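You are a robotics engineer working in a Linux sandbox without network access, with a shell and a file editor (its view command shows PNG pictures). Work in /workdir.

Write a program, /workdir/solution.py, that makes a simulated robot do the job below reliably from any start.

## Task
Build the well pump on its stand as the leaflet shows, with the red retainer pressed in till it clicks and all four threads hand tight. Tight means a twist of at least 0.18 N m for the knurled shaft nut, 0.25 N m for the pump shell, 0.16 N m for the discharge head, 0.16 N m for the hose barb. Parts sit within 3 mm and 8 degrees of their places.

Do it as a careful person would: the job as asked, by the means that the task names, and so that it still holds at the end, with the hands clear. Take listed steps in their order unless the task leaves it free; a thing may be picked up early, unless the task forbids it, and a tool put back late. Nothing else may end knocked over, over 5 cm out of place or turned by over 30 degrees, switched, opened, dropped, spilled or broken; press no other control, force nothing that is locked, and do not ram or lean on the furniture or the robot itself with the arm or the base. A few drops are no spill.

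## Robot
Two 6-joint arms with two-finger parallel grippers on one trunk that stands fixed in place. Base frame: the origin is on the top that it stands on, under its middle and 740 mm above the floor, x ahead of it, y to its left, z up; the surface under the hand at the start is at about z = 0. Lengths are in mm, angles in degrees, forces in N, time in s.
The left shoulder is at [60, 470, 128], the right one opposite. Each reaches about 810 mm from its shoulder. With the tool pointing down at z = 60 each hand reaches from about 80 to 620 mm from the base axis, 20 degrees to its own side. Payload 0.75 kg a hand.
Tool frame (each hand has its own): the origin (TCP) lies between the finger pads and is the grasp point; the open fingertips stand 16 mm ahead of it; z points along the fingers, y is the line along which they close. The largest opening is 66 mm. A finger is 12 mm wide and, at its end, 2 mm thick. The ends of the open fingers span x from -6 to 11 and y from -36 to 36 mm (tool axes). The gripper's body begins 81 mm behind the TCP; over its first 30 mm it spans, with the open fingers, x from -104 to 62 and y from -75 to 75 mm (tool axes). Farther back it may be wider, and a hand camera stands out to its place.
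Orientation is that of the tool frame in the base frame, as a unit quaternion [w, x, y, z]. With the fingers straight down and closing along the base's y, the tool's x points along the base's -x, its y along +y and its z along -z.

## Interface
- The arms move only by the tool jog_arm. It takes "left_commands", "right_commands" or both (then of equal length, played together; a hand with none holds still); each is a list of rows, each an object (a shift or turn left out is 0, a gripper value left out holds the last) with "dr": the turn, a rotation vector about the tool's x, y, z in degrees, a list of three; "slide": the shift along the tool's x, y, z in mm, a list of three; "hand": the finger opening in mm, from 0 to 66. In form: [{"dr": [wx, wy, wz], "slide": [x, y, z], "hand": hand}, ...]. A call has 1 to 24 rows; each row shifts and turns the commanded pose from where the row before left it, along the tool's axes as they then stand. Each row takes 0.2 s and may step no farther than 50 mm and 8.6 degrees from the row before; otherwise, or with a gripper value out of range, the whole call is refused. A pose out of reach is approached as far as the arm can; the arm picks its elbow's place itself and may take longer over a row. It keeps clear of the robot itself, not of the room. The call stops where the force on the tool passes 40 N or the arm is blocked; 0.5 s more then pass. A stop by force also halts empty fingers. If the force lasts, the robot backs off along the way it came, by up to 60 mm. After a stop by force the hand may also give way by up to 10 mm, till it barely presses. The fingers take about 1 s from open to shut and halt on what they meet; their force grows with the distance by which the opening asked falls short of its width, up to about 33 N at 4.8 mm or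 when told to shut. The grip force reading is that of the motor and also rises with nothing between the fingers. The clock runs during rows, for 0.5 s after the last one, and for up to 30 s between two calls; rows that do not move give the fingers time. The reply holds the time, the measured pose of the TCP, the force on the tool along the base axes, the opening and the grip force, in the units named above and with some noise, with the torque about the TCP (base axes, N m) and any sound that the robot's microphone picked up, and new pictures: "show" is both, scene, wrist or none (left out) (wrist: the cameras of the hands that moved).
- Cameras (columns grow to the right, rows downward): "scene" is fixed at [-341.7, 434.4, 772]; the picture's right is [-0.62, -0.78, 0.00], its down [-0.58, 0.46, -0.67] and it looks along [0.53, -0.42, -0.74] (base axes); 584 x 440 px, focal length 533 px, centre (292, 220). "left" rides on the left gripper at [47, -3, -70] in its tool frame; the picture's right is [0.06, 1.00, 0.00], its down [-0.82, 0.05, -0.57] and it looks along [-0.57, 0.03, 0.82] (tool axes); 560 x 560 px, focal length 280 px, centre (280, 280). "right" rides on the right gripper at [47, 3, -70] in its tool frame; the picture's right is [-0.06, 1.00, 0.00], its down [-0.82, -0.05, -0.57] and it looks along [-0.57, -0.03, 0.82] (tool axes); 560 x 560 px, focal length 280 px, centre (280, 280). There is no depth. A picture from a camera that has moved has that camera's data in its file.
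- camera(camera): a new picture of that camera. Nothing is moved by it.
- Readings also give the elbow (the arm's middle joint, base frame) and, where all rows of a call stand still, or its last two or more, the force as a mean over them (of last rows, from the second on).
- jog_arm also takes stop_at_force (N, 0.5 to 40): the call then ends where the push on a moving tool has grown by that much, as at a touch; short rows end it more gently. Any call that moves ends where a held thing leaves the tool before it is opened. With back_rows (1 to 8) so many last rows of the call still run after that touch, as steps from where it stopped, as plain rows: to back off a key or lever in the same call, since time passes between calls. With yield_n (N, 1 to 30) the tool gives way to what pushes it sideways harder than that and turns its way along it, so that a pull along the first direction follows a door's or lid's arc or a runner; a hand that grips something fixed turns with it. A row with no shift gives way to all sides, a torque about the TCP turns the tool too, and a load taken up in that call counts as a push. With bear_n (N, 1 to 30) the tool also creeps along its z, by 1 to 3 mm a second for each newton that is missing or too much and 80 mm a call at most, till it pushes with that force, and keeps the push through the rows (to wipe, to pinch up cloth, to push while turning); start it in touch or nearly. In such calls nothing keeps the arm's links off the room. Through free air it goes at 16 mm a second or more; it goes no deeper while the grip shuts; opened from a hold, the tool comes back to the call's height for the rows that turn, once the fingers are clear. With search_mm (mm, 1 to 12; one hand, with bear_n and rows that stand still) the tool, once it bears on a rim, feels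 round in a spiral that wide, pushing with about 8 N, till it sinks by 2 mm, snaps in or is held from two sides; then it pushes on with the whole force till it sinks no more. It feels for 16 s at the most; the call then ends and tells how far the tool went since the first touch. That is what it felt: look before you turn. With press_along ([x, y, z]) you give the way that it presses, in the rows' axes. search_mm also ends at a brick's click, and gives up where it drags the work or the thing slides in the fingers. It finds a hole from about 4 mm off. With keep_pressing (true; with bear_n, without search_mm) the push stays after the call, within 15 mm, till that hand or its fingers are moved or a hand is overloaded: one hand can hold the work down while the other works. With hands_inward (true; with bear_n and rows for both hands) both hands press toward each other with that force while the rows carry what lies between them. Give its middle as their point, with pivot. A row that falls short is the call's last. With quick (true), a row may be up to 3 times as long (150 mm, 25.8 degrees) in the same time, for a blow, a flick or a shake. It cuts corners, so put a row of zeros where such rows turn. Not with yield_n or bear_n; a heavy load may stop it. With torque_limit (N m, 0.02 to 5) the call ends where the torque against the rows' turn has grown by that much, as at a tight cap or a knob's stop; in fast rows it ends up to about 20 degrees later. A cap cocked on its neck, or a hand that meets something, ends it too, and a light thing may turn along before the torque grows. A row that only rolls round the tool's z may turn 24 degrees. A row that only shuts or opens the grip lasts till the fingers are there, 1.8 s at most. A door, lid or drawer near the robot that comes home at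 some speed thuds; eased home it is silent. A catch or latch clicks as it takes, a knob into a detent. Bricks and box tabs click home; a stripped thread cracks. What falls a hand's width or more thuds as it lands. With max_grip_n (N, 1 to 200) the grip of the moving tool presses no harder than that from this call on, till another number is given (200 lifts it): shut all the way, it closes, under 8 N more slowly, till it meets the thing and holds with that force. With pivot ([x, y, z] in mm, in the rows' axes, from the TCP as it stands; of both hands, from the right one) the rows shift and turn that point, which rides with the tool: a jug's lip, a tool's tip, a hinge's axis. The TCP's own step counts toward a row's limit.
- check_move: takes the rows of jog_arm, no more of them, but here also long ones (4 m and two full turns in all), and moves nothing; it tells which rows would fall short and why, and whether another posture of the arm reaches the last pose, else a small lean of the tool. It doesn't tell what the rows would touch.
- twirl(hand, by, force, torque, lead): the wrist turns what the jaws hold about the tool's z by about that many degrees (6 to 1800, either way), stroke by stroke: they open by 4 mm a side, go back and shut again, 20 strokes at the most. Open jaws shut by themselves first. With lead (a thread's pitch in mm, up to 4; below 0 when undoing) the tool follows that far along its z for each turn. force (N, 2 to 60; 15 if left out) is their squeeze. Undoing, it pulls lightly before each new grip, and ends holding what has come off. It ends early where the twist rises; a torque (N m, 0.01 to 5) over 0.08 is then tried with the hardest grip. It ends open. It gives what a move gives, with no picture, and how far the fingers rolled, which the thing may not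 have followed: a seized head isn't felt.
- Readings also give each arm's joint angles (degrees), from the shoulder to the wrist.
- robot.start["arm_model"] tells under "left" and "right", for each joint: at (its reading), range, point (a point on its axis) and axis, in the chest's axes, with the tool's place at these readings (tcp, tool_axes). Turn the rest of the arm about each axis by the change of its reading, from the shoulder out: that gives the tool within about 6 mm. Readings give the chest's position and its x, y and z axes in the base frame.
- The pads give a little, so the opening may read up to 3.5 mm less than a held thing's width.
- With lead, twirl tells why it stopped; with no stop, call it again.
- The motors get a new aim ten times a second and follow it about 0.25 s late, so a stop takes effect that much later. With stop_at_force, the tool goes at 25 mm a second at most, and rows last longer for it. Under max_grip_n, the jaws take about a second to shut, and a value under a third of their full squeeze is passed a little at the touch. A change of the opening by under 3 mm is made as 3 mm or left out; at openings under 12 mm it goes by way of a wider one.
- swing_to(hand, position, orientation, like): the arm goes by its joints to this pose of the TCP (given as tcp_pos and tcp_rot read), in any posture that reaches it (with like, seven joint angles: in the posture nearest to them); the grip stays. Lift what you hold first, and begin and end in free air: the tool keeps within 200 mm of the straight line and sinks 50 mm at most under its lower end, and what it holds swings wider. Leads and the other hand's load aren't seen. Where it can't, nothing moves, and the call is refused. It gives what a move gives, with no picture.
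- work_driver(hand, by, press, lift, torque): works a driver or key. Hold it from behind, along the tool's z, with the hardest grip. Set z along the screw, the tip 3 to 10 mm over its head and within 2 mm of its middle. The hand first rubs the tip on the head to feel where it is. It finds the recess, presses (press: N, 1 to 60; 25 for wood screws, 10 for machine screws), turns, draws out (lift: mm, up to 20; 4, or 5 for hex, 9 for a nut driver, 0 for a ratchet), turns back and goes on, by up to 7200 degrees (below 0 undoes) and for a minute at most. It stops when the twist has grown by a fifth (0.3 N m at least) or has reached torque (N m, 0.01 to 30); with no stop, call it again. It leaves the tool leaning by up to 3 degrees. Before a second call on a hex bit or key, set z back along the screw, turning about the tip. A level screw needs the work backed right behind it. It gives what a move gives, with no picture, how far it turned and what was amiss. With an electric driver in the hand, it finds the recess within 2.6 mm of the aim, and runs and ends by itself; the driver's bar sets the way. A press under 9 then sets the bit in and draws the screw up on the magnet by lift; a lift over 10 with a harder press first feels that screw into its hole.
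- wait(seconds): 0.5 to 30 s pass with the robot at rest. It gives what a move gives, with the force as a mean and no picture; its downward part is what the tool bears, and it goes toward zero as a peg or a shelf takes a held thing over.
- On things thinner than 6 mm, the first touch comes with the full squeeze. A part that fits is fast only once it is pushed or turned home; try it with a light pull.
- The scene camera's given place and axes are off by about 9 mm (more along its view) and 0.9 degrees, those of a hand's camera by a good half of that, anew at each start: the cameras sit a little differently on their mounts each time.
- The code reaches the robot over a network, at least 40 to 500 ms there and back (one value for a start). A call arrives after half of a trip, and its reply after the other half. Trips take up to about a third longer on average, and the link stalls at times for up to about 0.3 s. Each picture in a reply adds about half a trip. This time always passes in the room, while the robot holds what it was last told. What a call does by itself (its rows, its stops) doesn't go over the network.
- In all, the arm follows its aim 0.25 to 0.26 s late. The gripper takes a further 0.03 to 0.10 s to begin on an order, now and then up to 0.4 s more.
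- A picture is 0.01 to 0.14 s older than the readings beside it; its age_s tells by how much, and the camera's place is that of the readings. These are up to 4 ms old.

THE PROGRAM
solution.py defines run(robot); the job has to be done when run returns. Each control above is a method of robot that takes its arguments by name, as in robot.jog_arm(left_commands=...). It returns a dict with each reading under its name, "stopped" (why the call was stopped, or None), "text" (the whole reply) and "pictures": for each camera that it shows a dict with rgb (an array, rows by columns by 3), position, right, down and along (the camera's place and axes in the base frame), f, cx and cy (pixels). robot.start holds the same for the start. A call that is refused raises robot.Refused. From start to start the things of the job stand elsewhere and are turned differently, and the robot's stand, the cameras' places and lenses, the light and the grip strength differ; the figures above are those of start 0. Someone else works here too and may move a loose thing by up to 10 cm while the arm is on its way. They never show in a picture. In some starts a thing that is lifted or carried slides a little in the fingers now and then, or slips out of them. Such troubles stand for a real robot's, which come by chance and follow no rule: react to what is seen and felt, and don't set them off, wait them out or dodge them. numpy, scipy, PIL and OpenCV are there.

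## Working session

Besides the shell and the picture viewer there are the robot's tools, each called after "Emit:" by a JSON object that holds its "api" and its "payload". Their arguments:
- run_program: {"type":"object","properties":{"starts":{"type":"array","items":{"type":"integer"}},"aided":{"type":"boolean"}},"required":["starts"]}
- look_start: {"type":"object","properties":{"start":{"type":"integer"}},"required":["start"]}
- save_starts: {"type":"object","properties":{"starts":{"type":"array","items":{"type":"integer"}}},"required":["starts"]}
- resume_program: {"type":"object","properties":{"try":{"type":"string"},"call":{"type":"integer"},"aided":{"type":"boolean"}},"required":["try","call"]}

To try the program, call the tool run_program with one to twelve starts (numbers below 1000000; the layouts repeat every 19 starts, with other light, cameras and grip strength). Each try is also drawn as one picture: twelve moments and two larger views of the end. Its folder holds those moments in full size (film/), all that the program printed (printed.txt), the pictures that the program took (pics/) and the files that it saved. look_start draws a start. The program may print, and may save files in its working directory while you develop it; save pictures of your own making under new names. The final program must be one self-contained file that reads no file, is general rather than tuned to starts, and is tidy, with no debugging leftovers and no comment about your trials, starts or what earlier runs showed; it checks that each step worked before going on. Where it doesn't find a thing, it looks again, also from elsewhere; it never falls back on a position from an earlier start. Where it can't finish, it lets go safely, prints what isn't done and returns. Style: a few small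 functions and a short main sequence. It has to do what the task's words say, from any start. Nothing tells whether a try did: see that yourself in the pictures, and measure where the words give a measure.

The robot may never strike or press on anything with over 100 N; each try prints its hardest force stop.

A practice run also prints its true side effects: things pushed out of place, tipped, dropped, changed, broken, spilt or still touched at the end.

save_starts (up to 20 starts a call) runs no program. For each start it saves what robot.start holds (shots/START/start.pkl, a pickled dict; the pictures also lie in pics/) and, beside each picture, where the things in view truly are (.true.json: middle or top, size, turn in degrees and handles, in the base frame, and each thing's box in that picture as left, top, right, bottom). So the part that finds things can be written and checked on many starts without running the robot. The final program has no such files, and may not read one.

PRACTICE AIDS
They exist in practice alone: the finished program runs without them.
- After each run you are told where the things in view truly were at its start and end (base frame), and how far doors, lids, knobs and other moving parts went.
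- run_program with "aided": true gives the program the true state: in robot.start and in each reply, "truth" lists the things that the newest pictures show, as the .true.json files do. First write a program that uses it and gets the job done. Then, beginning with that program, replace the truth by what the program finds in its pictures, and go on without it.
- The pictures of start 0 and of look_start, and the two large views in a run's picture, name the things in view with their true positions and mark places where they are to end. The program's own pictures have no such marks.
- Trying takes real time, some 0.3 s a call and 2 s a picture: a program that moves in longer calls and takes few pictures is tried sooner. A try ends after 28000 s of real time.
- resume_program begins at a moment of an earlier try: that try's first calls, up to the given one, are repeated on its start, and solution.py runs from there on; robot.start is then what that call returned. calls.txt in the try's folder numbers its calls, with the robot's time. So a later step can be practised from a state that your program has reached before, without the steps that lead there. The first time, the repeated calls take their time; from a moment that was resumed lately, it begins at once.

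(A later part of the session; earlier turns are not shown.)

```bash
cd /workdir && python ep.py runs/040_start37 diffuser 292 322 | cut -c1-180; echo; python ep.py runs/040_start34 head 552 590 | cut -c1-180; echo; python ep.py runs/040_start35 impeller 268 290 | cut -c1-180; grep -E "barb" runs/040_start33/dbg.txt | head -12 | cut -c1-150
```

```text
292 T(2 -2 z129 t2) trim [-1.7 1.6 -3.3]
293 T(-1 2 z123 t0) 
294 T(-1 -1 z119 t2) press [-0.1 -1.2 119.7] F2.7 Fz 0.6
295 T(0 -1 z117 t0) press [0.8 -1.5 117.4] F6.2 Fz 14.8
296  press [0.8 -1.4 117.4] F9.0 Fz 16.0
299  released diffuser [0.44 -5.2 1.4 -10.5 -1.4 0.09] 0.59; TROUBLE the diffuser is not home
313  stand [-0.34 0.18 0.25] 0.41; on axis [0.32 -0.6 117.0] 0.21 0.62; stand [-0.1 0.36 -0.04] 0.52; ===== s9 impeller; fetch 6.8; pick left impeller [42.1 298.2 9.5] 1.1 pitch 30
314  look impeller [-0.45 0.88 -1.5 -0.78 -0.66 0.] 0.68
315  look impeller [-0. -0.01 0.05 -0.27 -0.39 0.] 0.64; trim [0.2 -0.7 1.1]; socket -0.06
316  gripped 17.3 [0.46 -0.9 0.93 -0.43 -0.57 0.59]
317  fitting 2.1 180 140 [-82.4 20.3 84.9 5.5 44.5 -10.8]
319  load [0.08 -0.53 0.35 -0.05 -0.24 0.05] 0.68 17.3; stand [0.55 -1.1 0.12] 0.47; fitting 2.2 180 140 [-82.3 20.6 84.3 5.4 45.0 -10.7]
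320  trim [-0.1 -1.2 0.0]
321  trim [-0.4 -0.0 2.0]
322  press [-0.5 -0.5 183.7] F1.6 Fz 1.5

552 T(-49 -262 z8 t0) gripped 54.1 [0.18 0.97 -0.81 0.18 0.26 0.08]
553 T(-49 -262 z54 t0) fitting 2.0 100 196 [74.8 37.8 41.2 -0.13 101.3 2.2]
554 T(-1 0 z212 t0) load [-0.63 -0.72 -0.32 0.07 -0.09 0.01] 0.63 53.7; stand [-0.37 -0.34 0.15] 0.69; fitting 2.1 100 196 [74.9 37.6 41.6 -0.05 101.2 2.1]
555 T(0 2 z209 t0) trim [0.3 -1.4 -0.7]
556 T(0 1 z206 t1) trim [0.0 0.3 2.2]
557 T(0 4 z200 t1) press [0.2 3.3 199.4] F1.5 Fz 3.2
558 T(0 4 z199 t2) press [0.2 3.7 198.9] F6.5 Fz 7.1
559 T(0 3 z199 t4) press [-0.3 2.8 198.3] F8.6 Fz 14.3
561 T(1 0 z195 t15) 
562  released discharge head [0.67 4.3 -0.27 15.6 0.33 -0.17] 0.69; TROUBLE the discharge head is not home
577  stand [0.38 -0.09 -0.12] 0.51; on axis [-3.6 -0.35 195.7] 14.6 0.55; fetch 4.1; pick right discharge head [186.2 -5.0 195.8] 14.6 pitch 10.0
578  look discharge head [0.11 1.3 -0.1 0.95 -0.3 -0.06] 0.61
579  look discharge head [0.14 -0.27 0.21 -0.28 -0.09 -0.02] 0.57; trim [0.7 1.0 -1.3]
580  trim [-0.1 0.3 0.5]
581 T(1 0 z196 t15) gripped 55.1 [1.1 0.36 1.1 0.45 0.06 -0.57]
583 T(4 1 z202 t13) back 5.3 [-0.61, -4.0, -2.7]
584 T(1 0 z196 t0) press [-0.1 -0.9 196.0] F2.1 Fz 2.1
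585  press [-0.1 -0.9 195.8] F5.3 Fz 11.8
587 T(0 0 z196 t0) 
588  released discharge head [0.23 0.53 -0.52 0.31 -0.07 -0.] 0.60
589  on thread [-0.24 0.36 195.4] 0.33 0.67

268 T(0 -2 z156 t1) press [1.7 2.1 155.4] F1.7 Fz 8.9
269 T(0 -1 z154 t3) press [1.7 1.8 153.3] F4.5 Fz 10.8
270 T(0 -1 z149 t5) press [1.4 1.6 149.1] F6.5 Fz 13.4
271  press [1.4 1.4 148.3] F9.9 Fz 18.4
272 T(0 -1 z148 t5) press [1.4 1.4 147.9] F13.4 Fz 19.0
273  press [1.5 1.5 147.4] F16.9 Fz 27.8
274 T(0 -1 z147 t5) press [1.6 1.7 146.3] F20.2 Fz 29.2
275 T(0 0 z146 t4) press [1.5 1.5 145.7] F23.6 Fz 32.4
276 T(0 0 z145 t4) press [1.6 1.3 144.8] F26.9 Fz 37.1
277 T(0 0 z144 t3) press [1.3 1.3 143.5] F28.5 Fz 37.3
278  CUT left ['stopped in row 4 (left hand): the force on the tool passed its limit ; press [0.8 1.5 143.0] F28.8 Fz; CAUGHT 143.0 120
280 T(0 0 z144 t3) st t1 back 0.82 [0.25, 0.77, -12.1]
281 T(0 1 z145 t2) st t1 back 1.3 [1.7, -2.7, -14.8]
282 T(0 2 z145 t2) st t1 back 1.8 [1.2, -0.39, -16.8]
283 T(0 1 z145 t2) st t1 
284 T(1 1 z145 t2) st t1 load [0.75 0.42 -0.31 -0.92 0.15 0.57] 0.57 17.4; stand [1.6 3.5 1.4] 0.43
285 T(0 1 z144 t1) press [1.3 1.4 143.6] F3.4 Fz 0.1
286  press [1.6 1.3 143.5] F7.0 Fz 7.6
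287 T(0 1 z144 t2) press [1.6 1.4 143.4] F10.7 Fz 12.8
288  press [1.6 1.3 143.4] F14.4 Fz 16.7
289 T(0 1 z141 t1) press [1.5 1.5 141.0] F17.2 Fz 18.4
290 T(0 0 z134 t1) press [1.7 1.1 133.0] F17.6 Fz 18.8
12 34s not hose barb [ 164.4 -345.86 3.35] 0.00 0.37
12 34s not hose barb [ 187.45 -371.23 28.29] 72.84 0.16
35 117s not hose barb [ 164.17 -346.91 0.23] 0.00 0.41
35 117s not hose barb [ 187.69 -346.68 44.38] 102.82 0.22
697 1371s ===== s17 hose barb
697 1371s TROUBLE no hose barb is to be seen
712 1412s found hose barb [ 164.33 -346.67 1.12] 0.00 0.60
712 1412s pick right hose barb [ 164.33 -346.67 1.12] 0.00 pitch 0.00
713 1423s look hose barb [-0.72 0.13 -0.96 -0.05 0.12 -0. ] 0.69
714 1425s look hose barb [ 0.3 0.27 -0.61 -0.05 0.02 -0. ] 0.57
728 1451s released hose barb [ 0.16 -0.05 0.88 -0.2 0.09 -0. ] 0.61
```

```bash
cd /workdir && wc -l src/* && cat ed.py && cat build.py
```

```text
   85 src/a_head.py
  206 src/b_arm.py
  192 src/c_view.py
   91 src/d_calib.py
   97 src/e_parts.py
  136 src/f_find.py
   87 src/g_plan.py
  214 src/h_bench.py
  192 src/i_hand.py
  278 src/j_build.py
   68 src/z_dev.py
 1646 total
def sub(p,a,b):
    p='/workdir/src/'+p+'.py';s=open(p).read();assert s.count(a)==1,(p,s.count(a),a);open(p,'w').write(s.replace(a,b))
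def func(p,name,new):
    import re
    p='/workdir/src/'+p+'.py';s=open(p).read()
    m=re.search(r'^( *)(def|class) %s\b'%name,s,re.M);ind=m.group(1)
    e=re.search(r'\n\n+(?=%s\S)|\n\n+(?=\S)|\n\Z'%ind,s[m.start():])
    end=m.start()+e.start()
    open(p,'w').write(s[:m.start()]+new.strip('\n')+s[end:])
"""build.py final | build.py [-x extra.py] [-r RUNDIR checkpoint] [-l LAST]"""
import sys,glob,re,pickle,zlib,base64,os
def source(extra=None,final=False):
    s=''.join(open(f).read() for f in sorted(glob.glob('/workdir/src/[a-y]_*.py')))
    if final: return ''.join(l for l in s.splitlines(True) if not l.rstrip().endswith('#DBG'))
    s+=open('/workdir/src/z_dev.py').read()
    if extra: s+='\n'+open(extra).read()
    return s
if __name__=='__main__':
    A=sys.argv[1:];opt=lambda k,n=1:A[A.index(k)+1:A.index(k)+1+n] if k in A else [None]*n
    s=source(final=True) if 'final' in A else source(opt('-x')[0])+'\nrun = logged(run)\n'
    if '-l' in A: s+='LAST = %s\n'%opt('-l')[0]
    if '-r' in A:
        run,name=opt('-r',2);D=pickle.load(open(run+'/data.pkl','rb'))
        d=[d for d in D if d[1]=='state' and d[2]==name][-1];off=d[0]+sum(x[2] for x in D if x[1]=='offset')+int(opt('-o')[0] or 0)
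        s+='import zlib,base64\nOFFSET=%d\nRESUME=(%r,zlib.decompress(base64.b64decode(%r)))\n'%(off,d[2],base64.b64encode(zlib.compress(d[3])))
        print('resume at call',off)
    compile(s,'solution.py','exec');open('/workdir/solution.py','w').write(s);open('/workdir/lib.py','w').write(source())
```

```bash
cd /workdir && cat src/a_head* src/b_arm* src/c_view*
```

```text
"""Builds the well pump on its stand.

Each arm first calibrates itself from its own pictures. Every part is then found and measured by fitting its
outline to the hand camera's pictures, picked, measured again in the fingers, and brought onto the pump's axis.
Lengths are in mm, angles in degrees; a pose is a 4 x 4 matrix in the base frame.
"""
from collections import Counter
from contextlib import suppress
from functools import cache

import cv2
import numpy as np
from scipy.spatial.transform import Rotation

X, Y, Z = np.eye(3)
CHANCE = np.random.default_rng(0)


class Trouble(Exception):
    """A step did not work."""


# ---------------------------------------------------------------- poses

def turn(vector):
    """The pose that turns by a rotation vector."""
    T = np.eye(4)
    T[:3, :3] = cv2.Rodrigues(np.radians(np.asarray(vector, float)))[0]
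    return T


def shift(vector):
    T = np.eye(4)
    T[:3, 3] = vector
    return T


def pose(position, axes):
    T = shift(position)
    T[:3, :3] = Rotation.from_matrix(axes).as_matrix()
    return T


def inverse(T):
    return np.linalg.inv(T)


def apply(T, points):
    return np.asarray(points, float) @ T[:3, :3].T + T[:3, 3]


def turn_of(T):
    return Rotation.from_matrix(T[:3, :3]).as_rotvec(degrees=True)


def gap(A, B):
    """The shift and the turn, along the base axes, that lead from pose A to pose B."""
    return np.r_[B[:3, 3] - A[:3, 3], turn_of(B @ inverse(A))]


def nudged(T, step):
    """T shifted and turned about its own origin, along the base axes."""
    return shift(T[:3, 3] + step[:3]) @ turn(step[3:]) @ shift(-T[:3, 3]) @ T


def tool(position, yaw, pitch=0.0):
    """The tool pointing down, its camera facing the way of yaw, the fingers swung that way by pitch."""
    return shift(position) @ turn(Z * yaw) @ turn(Y * (180 - pitch))


def wrap(angle, period=360.0):
    return (angle + period / 2) % period - period / 2


def length(vector):
    return np.linalg.norm(vector, axis=-1)


def tilt_of(T):
    return np.degrees(np.arccos(np.clip(T[2, 2], -1, 1)))


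def yaw_of(vector):
    return np.degrees(np.arctan2(vector[1], vector[0]))


# ---------------------------------------------------------------- arms

STIFFNESS = np.array([1.15, 3.3, 3.4, 1.15, 1.75, 0.3])   # N m per degree
PADS = np.array([3, 0, 11.0])   # where the fingers hold a thing, tool frame
FULL_OPEN = 66.0
STILL = {'slide': [0, 0, 0]}


class Arm:
    """One arm. Its true joint angles are the read ones plus offsets that calibrate() finds."""

    def __init__(self, robot, side):
        self.robot, self.side = robot, side
        self.sign = 1 if side == 'left' else -1
        model = robot.start['arm_model'][side]
        points = np.array(model['point'] + [model['tcp']]) + robot.start['chest position'][2] * Z
        self.shoulder = points[1]
        self.links = length(np.diff(points[[1, 3, 5, 7]], axis=0))
        self.offsets, self.mount_error = np.zeros(6), np.eye(4)
        self.lag, self.push = np.zeros((2, 6))  # the command's lead for friction and for pressing
        self.load = None    # the part in the fingers, its pose in the tool frame
        self.stand, self.table, self.spots = np.eye(4), None, []    # the stand, the table's colour and its even spots
        self.heard = ''
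        self.read(robot.start)
        self.command = self.angles - self.sag(self.angles)

    def chain(self, angles):
        """The poses of the elbow, the wrist and the tool."""
        upper, fore, hand = (shift(Z * link) for link in self.links)
        elbow = shift(self.shoulder) @ turn(Z * angles[0]) @ turn(Y * angles[1]) @ upper
        wrist = elbow @ turn(Y * angles[2]) @ fore
        return elbow, wrist, wrist @ turn(Z * angles[3]) @ turn(Y * angles[4]) @ turn(Z * angles[5]) @ hand

    def forward(self, angles):
        return self.chain(angles)[2]

    def solve(self, T):
        """The joint angles for a tool pose, elbow up; beyond reach the arm is stretched."""
        upper, fore, hand = self.links
        wrist = T[:3, 3] - hand * T[:3, 2] - self.shoulder
        span = np.clip(length(wrist), abs(upper - fore) + 0.01, upper + fore - 0.01)
        bend = np.arccos((span ** 2 - upper ** 2 - fore ** 2) / (2 * upper * fore))
        lean = np.arctan2(length(wrist[:2]), wrist[2]) - np.arctan2(fore * np.sin(bend), upper + fore * np.cos(bend))
        arm = np.r_[yaw_of(wrist), np.degrees([lean, bend])]
        R = (turn(Z * arm[0]) @ turn(Y * (arm[1] + arm[2]))).T @ T
        return np.r_[arm, yaw_of(R[:, 2]), tilt_of(R), yaw_of([-R[2, 0], R[2, 1]])]

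    @staticmethod
    def sag(angles):
        """How far the shoulder and the elbow give way under the arm's weight."""
        upper, fore = np.sin(np.radians([angles[1], angles[1] + angles[2]]))
        return np.array([0, 0.75 * upper + 0.55 * fore, 0.65 * fore, 0, 0, 0])

    def stiction(self, angles):
        """How far each joint trails its command; the shoulder the more, the more it bears."""
        return np.array([0.25, 0.15 + 0.55 * abs(self.sag(angles)[1]), 0.46, 0.16, 0.16, 0.3])

    def read(self, reply):
        w, x, y, z = reply[self.side + '_tcp_rot']
        read = pose(reply[self.side + '_tcp_pos'], Rotation.from_quat([x, y, z, w]).as_matrix())
        self.angles = self.solve(read)
        self.width = reply[self.side + '_width']
        self.reply = reply

    @property
    def posture(self):
        return self.angles + self.offsets

    @property
    def pose(self):
        return self.forward(self.posture)

    def give(self, angles):
        """For each newton that the fingers press down with: how far each joint gives way, and how far they do."""
        heights = [apply(self.forward(angles + step), PADS)[2] for step in np.vstack([np.zeros(6), 0.1 * np.eye(6)])]
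        drop = (heights[0] - np.array(heights[1:])) / 0.1
        joints = np.degrees(drop) / 1000 / STIFFNESS
        return joints, joints @ drop

    def rows(self, path, force=0.0):
        """The rows for a path of true joint angles, each joint led ahead by what it trails and gives way."""
        rows, last = [], self.posture
        for angles in path:
            moving = abs(angles - last) > 0.04
            self.lag = np.where(moving, self.stiction(angles) * np.sign(angles - last), self.lag)
            last = np.where(moving, angles, last)
            aim = np.where(moving, angles - self.offsets - self.sag(angles) + self.lag, self.command - self.push)
            self.push = force * self.give(angles)[0] if force else np.zeros(6)
            rows += self.rows_to(aim + self.push)
        return rows

    def rows_to(self, command):
        """The row that leads the command to these angles, or several where one would be too long."""
        move = inverse(self.forward(self.command)) @ self.forward(command)
        if length(move[:3, 3]) > 49 or length(turn_of(move)) > 8.4:
            return self.rows_to((self.command + command) / 2) + self.rows_to(command)
        self.command = command
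        return [{'slide': move[:3, 3].tolist(), 'dr': turn_of(move).tolist()}]

    def forget_command(self):
        self.command, self.lag, self.push = self.angles, np.zeros(6), np.zeros(6)

    def jog(self, rows, look=False, **options):
        """Plays rows. Returns False if they were cut short."""
        for first in range(0, len(rows), 24):
            show = 'wrist' if look and first + 24 >= len(rows) else 'none'
            try:
                reply = self.robot.jog_arm(**{self.side + '_commands': rows[first:first + 24]}, show=show, **options)
            except self.robot.Refused as refusal:
                self.forget_command()
                raise Trouble('a move was refused (%s)' % refusal) from refusal
            self.read(reply)
            self.heard += str(reply.get('heard') or '')
            if reply.get('heard'): dbg('SOUND', reply['heard'])  #DBG
            if reply['stopped'] or 'out of reach' in reply['text']:
                dbg('CUT', self.side, [l for l in reply['text'].split('\n') if 'stopped' in l or 'reach' in l])  #DBG
                self.forget_command()
                if self.load and 'left the tool' in (reply['stopped'] or ''):
                    raise Trouble('the %s slipped out of the fingers' % self.load.kind.name)
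                return False
        return True

    def line(self, *poses, step=30.0):
        """Joint angles along straight lines through the poses."""
        path = []
        for start, end in zip((self.pose,) + poses, poses):
            way = gap(start, end)
            count = int(np.ceil(max(length(way[:3]) / step, length(way[3:]) / 6, 0.01)))
            path += [self.solve(nudged(start, way * (k + 1) / count)) for k in range(count)]
        return path

    def sweep(self, end, start=None, fine=1):
        """Joint angles on the direct way to other joint angles."""
        start = self.posture if start is None else start
        probes = [self.forward(angles) for angles in np.linspace(start, end, 9)]
        steps = np.array([gap(a, b) for a, b in zip(probes, probes[1:])])
        count = int(np.ceil(8 * fine * max(length(steps[:, :3]).max() / 38, length(steps[:, 3:]).max() / 7, 0.01)))
        return list(np.linspace(start, end, count + 1)[1:])

    def follow(self, path, hand=None, look=False):
        """Moves through free air, and learns from where the joints come to rest how far they are off their command."""
        before, rows = self.angles, self.rows(path) + [STILL] * (1 + look)
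        if hand is not None:
            rows[0] = dict(rows[0], hand=float(hand))
        if not self.jog(rows, look):
            raise Trouble('the %s arm was held up' % self.side)
        moved = self.angles - before
        slid = (moved * np.sign(self.lag) > 0.15) | (abs(moved) > 2)
        self.command = np.where(slid, self.angles - self.sag(self.angles) + self.lag, self.command)

    def go(self, *poses, step=30.0, **options):
        self.follow(self.line(*poses, step=step), **options)

    def feel(self, T, force=0.0, step=3.0, **options):
        """Moves slowly to a pose while the fingers may touch something, or press down on it with a force."""
        return self.jog(self.rows(self.line(T, step=step), force) + [STILL] * 2, **options)

    def trim(self, T, point=(0, 0, 0), tolerance=(1, 1, 4), tries=4):
        """Brings a point of the tool to where it is at T. Small steps are left to the wrist, which sticks least."""
        def miss(angles):
            there = self.forward(angles)
            return np.r_[(apply(T, point) - apply(there, point)) / tolerance, gap(there, T)[3:] * 0.3]

        for _ in range(tries):
            angles = self.posture
            dbg('trim', miss(angles)[:3] * tolerance, gap(self.pose, T)[3:])  #DBG
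            if length(miss(angles)[:3]) < 1:
                return
            J = np.array([miss(angles) - miss(angles + d) for d in np.eye(6)[3:]]).T
            angles[3:] += np.linalg.lstsq(J, miss(angles), rcond=None)[0]
            self.follow([angles if length(miss(angles)) < 0.8 else self.solve(T)])

    def settle(self, force=0.0):
        """Lets the arm rest where it is, pressing down with this force and no more."""
        self.lag, self.push = np.zeros(6), force * self.give(self.angles)[0]
        steps = np.linspace(self.command, self.angles - self.sag(self.angles) + self.push, 4)[1:]
        self.jog([row for command in steps for row in self.rows_to(command)] + [STILL])

    def roll(self, angle, sink=0.0, **options):
        """Turns the last joint alone, while the tool goes ahead by sink. Returns False if that was cut short."""
        count = int(abs(angle) / 23.5) + 1
        self.command = self.solve(self.forward(self.command) @ shift(Z * sink) @ turn(Z * angle))
        return self.jog([{'dr': [0, 0, angle / count], 'slide': [0, 0, sink / count]}] * count + [STILL] * 2, **options)

    def grip(self, opening, force=200):
        self.jog([{'hand': float(opening)}, STILL], max_grip_n=force)

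    @property
    def twist(self):
        """The torque with which the tool turns clockwise, seen from above."""
        return self.reply[self.side + '_ft_torque'][2]

    @property
    def clicked(self):
        """Whether a catch was heard to take, and not to come out again."""
        return max(self.heard.rfind('snap'), self.heard.rfind('click')) > self.heard.rfind('pop')

    def shot(self):
        """The joint angles, the opening and the hand camera's picture of this moment."""
        if self.side not in self.reply.get('pictures', {}):
            self.reply = dict(self.reply, pictures=self.robot.camera(camera=self.side)['pictures'])
        return self.angles, self.width, self.reply['pictures'][self.side]

    def look(self):
        return View(self, *self.shot())

# ---------------------------------------------------------------- seeing

FAINT = 0.03    # the change of log colour per pixel at an edge that just counts


def camera_of(picture):
    return pose(picture['position'], np.array([picture['right'], picture['down'], picture['along']]).T)


def finger_corners(width, side):
    """The corners of one finger in the tool frame."""
    return np.array([[3 + along * (5 + 0.3 * back), side * (width / 2 + 0.08 * back + out * 0.2 * back), 15.5 - back]
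                     for back in (0, 72) for along in (-1, 1) for out in (0, 1)])


class View:
    """A hand camera's picture with the camera's true pose."""

    def __init__(self, arm, angles, width, picture):
        self.tool = arm.forward(angles + arm.offsets)
        self.camera = self.tool @ arm.mount_error @ inverse(arm.forward(angles)) @ camera_of(picture)
        self.eye, self.f = self.camera[:3, 3], picture['f']
        self.centre = np.array([picture['cx'], picture['cy']]) - 0.5
        self.rgb = picture['rgb']  #DBG
        smooth = cv2.GaussianBlur(picture['rgb'].astype(np.float32), (0, 0), 0.7)
        red, green, blue = np.log(smooth + 40).transpose(2, 0, 1)
        self.colour = np.dstack([(red + green + blue) / 3, 2 * (red - green), 2 * (green - blue)])
        right, down = (cv2.Sobel(self.colour, -1, *order, ksize=1, scale=0.5) for order in ((1, 0), (0, 1)))
        doubled = np.dstack([(right ** 2 - down ** 2).sum(2), 2 * (right * down).sum(2)])
        strength = np.sqrt(length(doubled))[..., None] + 1e-6
        self.edges = doubled / strength     # as long as the edge is strong, at twice the angle of its normal
        self.soft_edges = cv2.GaussianBlur(self.edges / (strength + FAINT), (0, 0), 1.2)
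        self.clear = np.pad(np.ones(np.subtract(red.shape, 8), np.float32), 4)
        for side in (-1, 1):
            self.cover(apply(self.tool, finger_corners(width, side)))

    def cover(self, points):
        """Leaves out what lies behind a thing with these corners."""
        hull = cv2.convexHull(self.project(points).round().astype(np.int32))
        cv2.fillConvexPoly(self.clear, hull, 0)
        cv2.polylines(self.clear, [hull], True, 0, 7)

    def project(self, points):
        local = (points - self.eye) @ self.camera[:3, :3]
        return local[..., :2] / np.maximum(local[..., 2:], 1) * self.f + self.centre


def sample(image, pixels, kind=cv2.INTER_LINEAR):
    flat = np.clip(pixels, -9, 9999).astype(np.float32).reshape(-1, pixels.shape[-2], 2)
    return cv2.remap(image, flat, None, kind).reshape(pixels.shape[:-1] + image.shape[2:])


def edge_across(edges, normals):
    """How strongly the picture changes along the normals, and not across them."""
    x, y = normals[..., 0], normals[..., 1]
    return edges[..., 0] * (x * x - y * y) + edges[..., 1] * (2 * x * y)


def circle(radius, height, count):
    angles = np.arange(count) * 2 * np.pi / count
    return np.c_[radius * np.cos(angles), radius * np.sin(angles), np.full(count, height)]


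def segments(starts, ends, count):
    """Points on straight edges, each with its edge's direction."""
    ways = np.asarray(ends, float) - starts
    shares = (np.arange(count) + 1)[:, None, None] / (count + 1)
    return np.c_[(starts + shares * ways).reshape(-1, 3), np.tile(ways / length(ways)[:, None], (count, 1))]


def polygon(corners, count):
    return segments(corners, np.roll(corners, -1, axis=0), count)


class Wire:
    """A shape of nothing but edges."""

    def __init__(self, marks):
        self.marks = marks

    def outline(self, eye):
        return self.marks[:, :3], self.marks[:, 3:]


class Shape:
    """A solid of revolution about z, from closed profiles of (radius, height), with straight edges if it has any.

    Cores hide what lies behind them, but show no edges of their own.
    """

    def __init__(self, profiles, edges=np.zeros((0, 6)), cores=()):
        self.profiles = [np.array(profile, float) for profile in profiles]
        corners = np.vstack(self.profiles)
        self.radius, self.height = corners.max(0)
        self.solid = np.zeros((int(4 * self.height) + 160, 4 * 52), np.uint8)    # its half section, 4 cells to the mm
        for profile in self.profiles + [np.array(core) for core in cores]:
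            cv2.fillPoly(self.solid, [(4 * profile + (0, 4)).round().astype(np.int32)], 1)
        levels = np.linspace(corners[:, 1].min() + 0.5, self.height - 0.5, int(self.height / 7) + 3)
        radii = [self.solid[int(4 * z) + 4].nonzero()[0].max(initial=0) / 4 for z in levels]
        self.hull = np.vstack([circle(r, z, 14) for r, z in zip(radii, levels)])
        self.solid = cv2.erode(self.solid, np.ones((3, 3), np.uint8))
        rings = np.vstack([circle(r, z, int(14 + 1.6 * r)) for r, z in np.unique(corners, axis=0) if r > 0])
        self.marks = np.vstack([np.c_[rings, np.cross(Z, rings) / length(rings[:, :2])[:, None]], edges])
        self.walls = np.array([(a[0], z) for profile in self.profiles for a, b in zip(profile, profile[1:])
                               if a[0] == b[0] > 0 and b[1] > a[1] for z in np.arange(a[1] + 1.5, b[1] - 1, 2)])

    def outline(self, eye):
        """The points of the edges and the contour that an eye at this place sees, with their directions."""
        radius, height = self.walls.T
        half = np.arccos(np.minimum(radius / (length(eye[:2]) + 1e-9), 1))
        contour = [np.c_[radius * np.cos(a), radius * np.sin(a), height, np.tile(Z, (len(a), 1))][half > 0.1]
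                   for a in (np.arctan2(eye[1], eye[0]) + half, np.arctan2(eye[1], eye[0]) - half)]
        marks = np.vstack([self.marks] + contour)
        sight = (eye - marks[:, :3]) / length(eye - marks[:, :3])[:, None]
        probes = marks[:, None, :3] + sight[:, None] * np.geomspace(1, 2 * self.radius + self.height, 100)[:, None]
        hidden = sample(self.solid, 4 * np.stack([length(probes[..., :2]), probes[..., 2] + 1], -1)).any(1)
        return marks[~hidden, :3], marks[~hidden, 3:]


def sightings(shape, T, views):
    """For each view that shows the shape at T: its edge points from T's origin, and their normals in the picture."""
    for view in views:
        points, directions = shape.outline(apply(inverse(T), view.eye))
        points, directions = points @ T[:3, :3].T, directions @ T[:3, :3].T
        pixels = view.project(points + T[:3, 3])
        along = view.project(points + T[:3, 3] + 0.1 * directions) - pixels
        seen = sample(view.clear, pixels[None])[0] > 0.9
        if seen.sum() > 12:
            yield view, points[seen], (along[:, ::-1] * (1, -1) / (length(along)[:, None] + 1e-9))[seen]


def own_axes(T):
    return np.kron(np.eye(2), T[:3, :3])


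def search(shape, T, views, spread, rounds=5, count=400):
    """The pose, within spread of T along and about its own axes, at which the shape's edges fit the pictures best."""
    for stage in range(rounds):
        seen = list(sightings(shape, T, views))
        if not seen:
            break
        middle = np.vstack([points for _, points, _ in seen]).mean(0)
        steps = (CHANCE.uniform(-1, 1, (count // (1 + stage), 6)) * spread * 0.55 ** stage) @ own_axes(T).T
        steps[0] = 0
        turns = Rotation.from_rotvec(steps[:, 3:], degrees=True).as_matrix()
        steps[:, :3] += middle - turns @ middle
        score = 0
        for view, points, normals in seen:
            some = slice(0, None, 1 + len(points) // 90)
            pixels = view.project(points[some] @ turns.transpose(0, 2, 1) + (T[:3, 3] + steps[:, :3])[:, None])
            score += edge_across(sample(view.soft_edges, pixels), normals[some]).sum(1) * some.step
        T = nudged(T, steps[score.argmax()])
    return T


def refine(shape, T, views, spread):
    """Draws the shape's edges onto the nearest ones of the pictures; spread tells how far T may be off.

    Returns the pose and the share of the edges that were found.
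    """
    start, support = T, 0.0
    for reach in (3.0, 2.0, 1.5, 1.2, 1.0):
        offsets = np.linspace(-2, 2, 21) * reach
        normal = own_axes(start) * np.maximum(spread, 1e-3) ** -2.0 @ own_axes(start).T
        pull, found = -normal @ gap(start, T), []
        for view, points, normals in sightings(shape, T, views):
            pixels = view.project(points + T[:3, 3])
            probes = pixels[:, None] + offsets[:, None] * normals[:, None]
            edge = edge_across(sample(view.edges, probes, cv2.INTER_CUBIC), normals[:, None])
            peaks = np.pad((edge[:, 1:-1] >= edge[:, :-2]) & (edge[:, 1:-1] > edge[:, 2:]), ((0, 0), (1, 1)))
            rank = peaks * np.tanh(edge / FAINT) / (1 + (offsets / reach) ** 2) ** 2
            best = np.clip(rank.argmax(1), 1, 19)
            low, top, high = (edge[np.arange(len(best)), best + k] for k in (-1, 0, 1))
            miss = offsets[best] + 0.1 * reach * np.clip((high - low) / np.maximum(2 * top - low - high, 1e-6), -1, 1)
            weight = np.maximum(rank.max(1), 0) / (2 * reach) ** 2
            moves = np.concatenate([np.broadcast_to(np.eye(3)[:, None], (3, len(points), 3)),
                                    np.cross(np.eye(3)[:, None], points) * np.pi / 180])
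            J = ((view.project(points + T[:3, 3] + 0.01 * moves) - pixels) * normals).sum(-1).T * 100
            normal, pull = normal + J.T @ (J * weight[:, None]), pull + J.T @ (weight * miss)
            found.append(rank.max(1))
        if found:
            T, support = nudged(T, np.linalg.solve(normal, pull)), np.concatenate(found).mean()
    return T, support


def measure(shape, T, views, play, lean):
    """Fits a round shape that is most likely close to T, but may be off by as much as play and lean."""
    close = refine(shape, search(shape, T, views, [3, 3, 2, 3, 3, 0]), views, [1.5, 1.5, 1, 2, 2, 0])
    wide = search(shape, T, views, [play, play, play, lean, lean, 0], rounds=6, count=4000)
    wide = refine(shape, wide, views, [2, 2, 2, 4, 4, 0])
    return wide if wide[1] > close[1] + 0.04 else close
```

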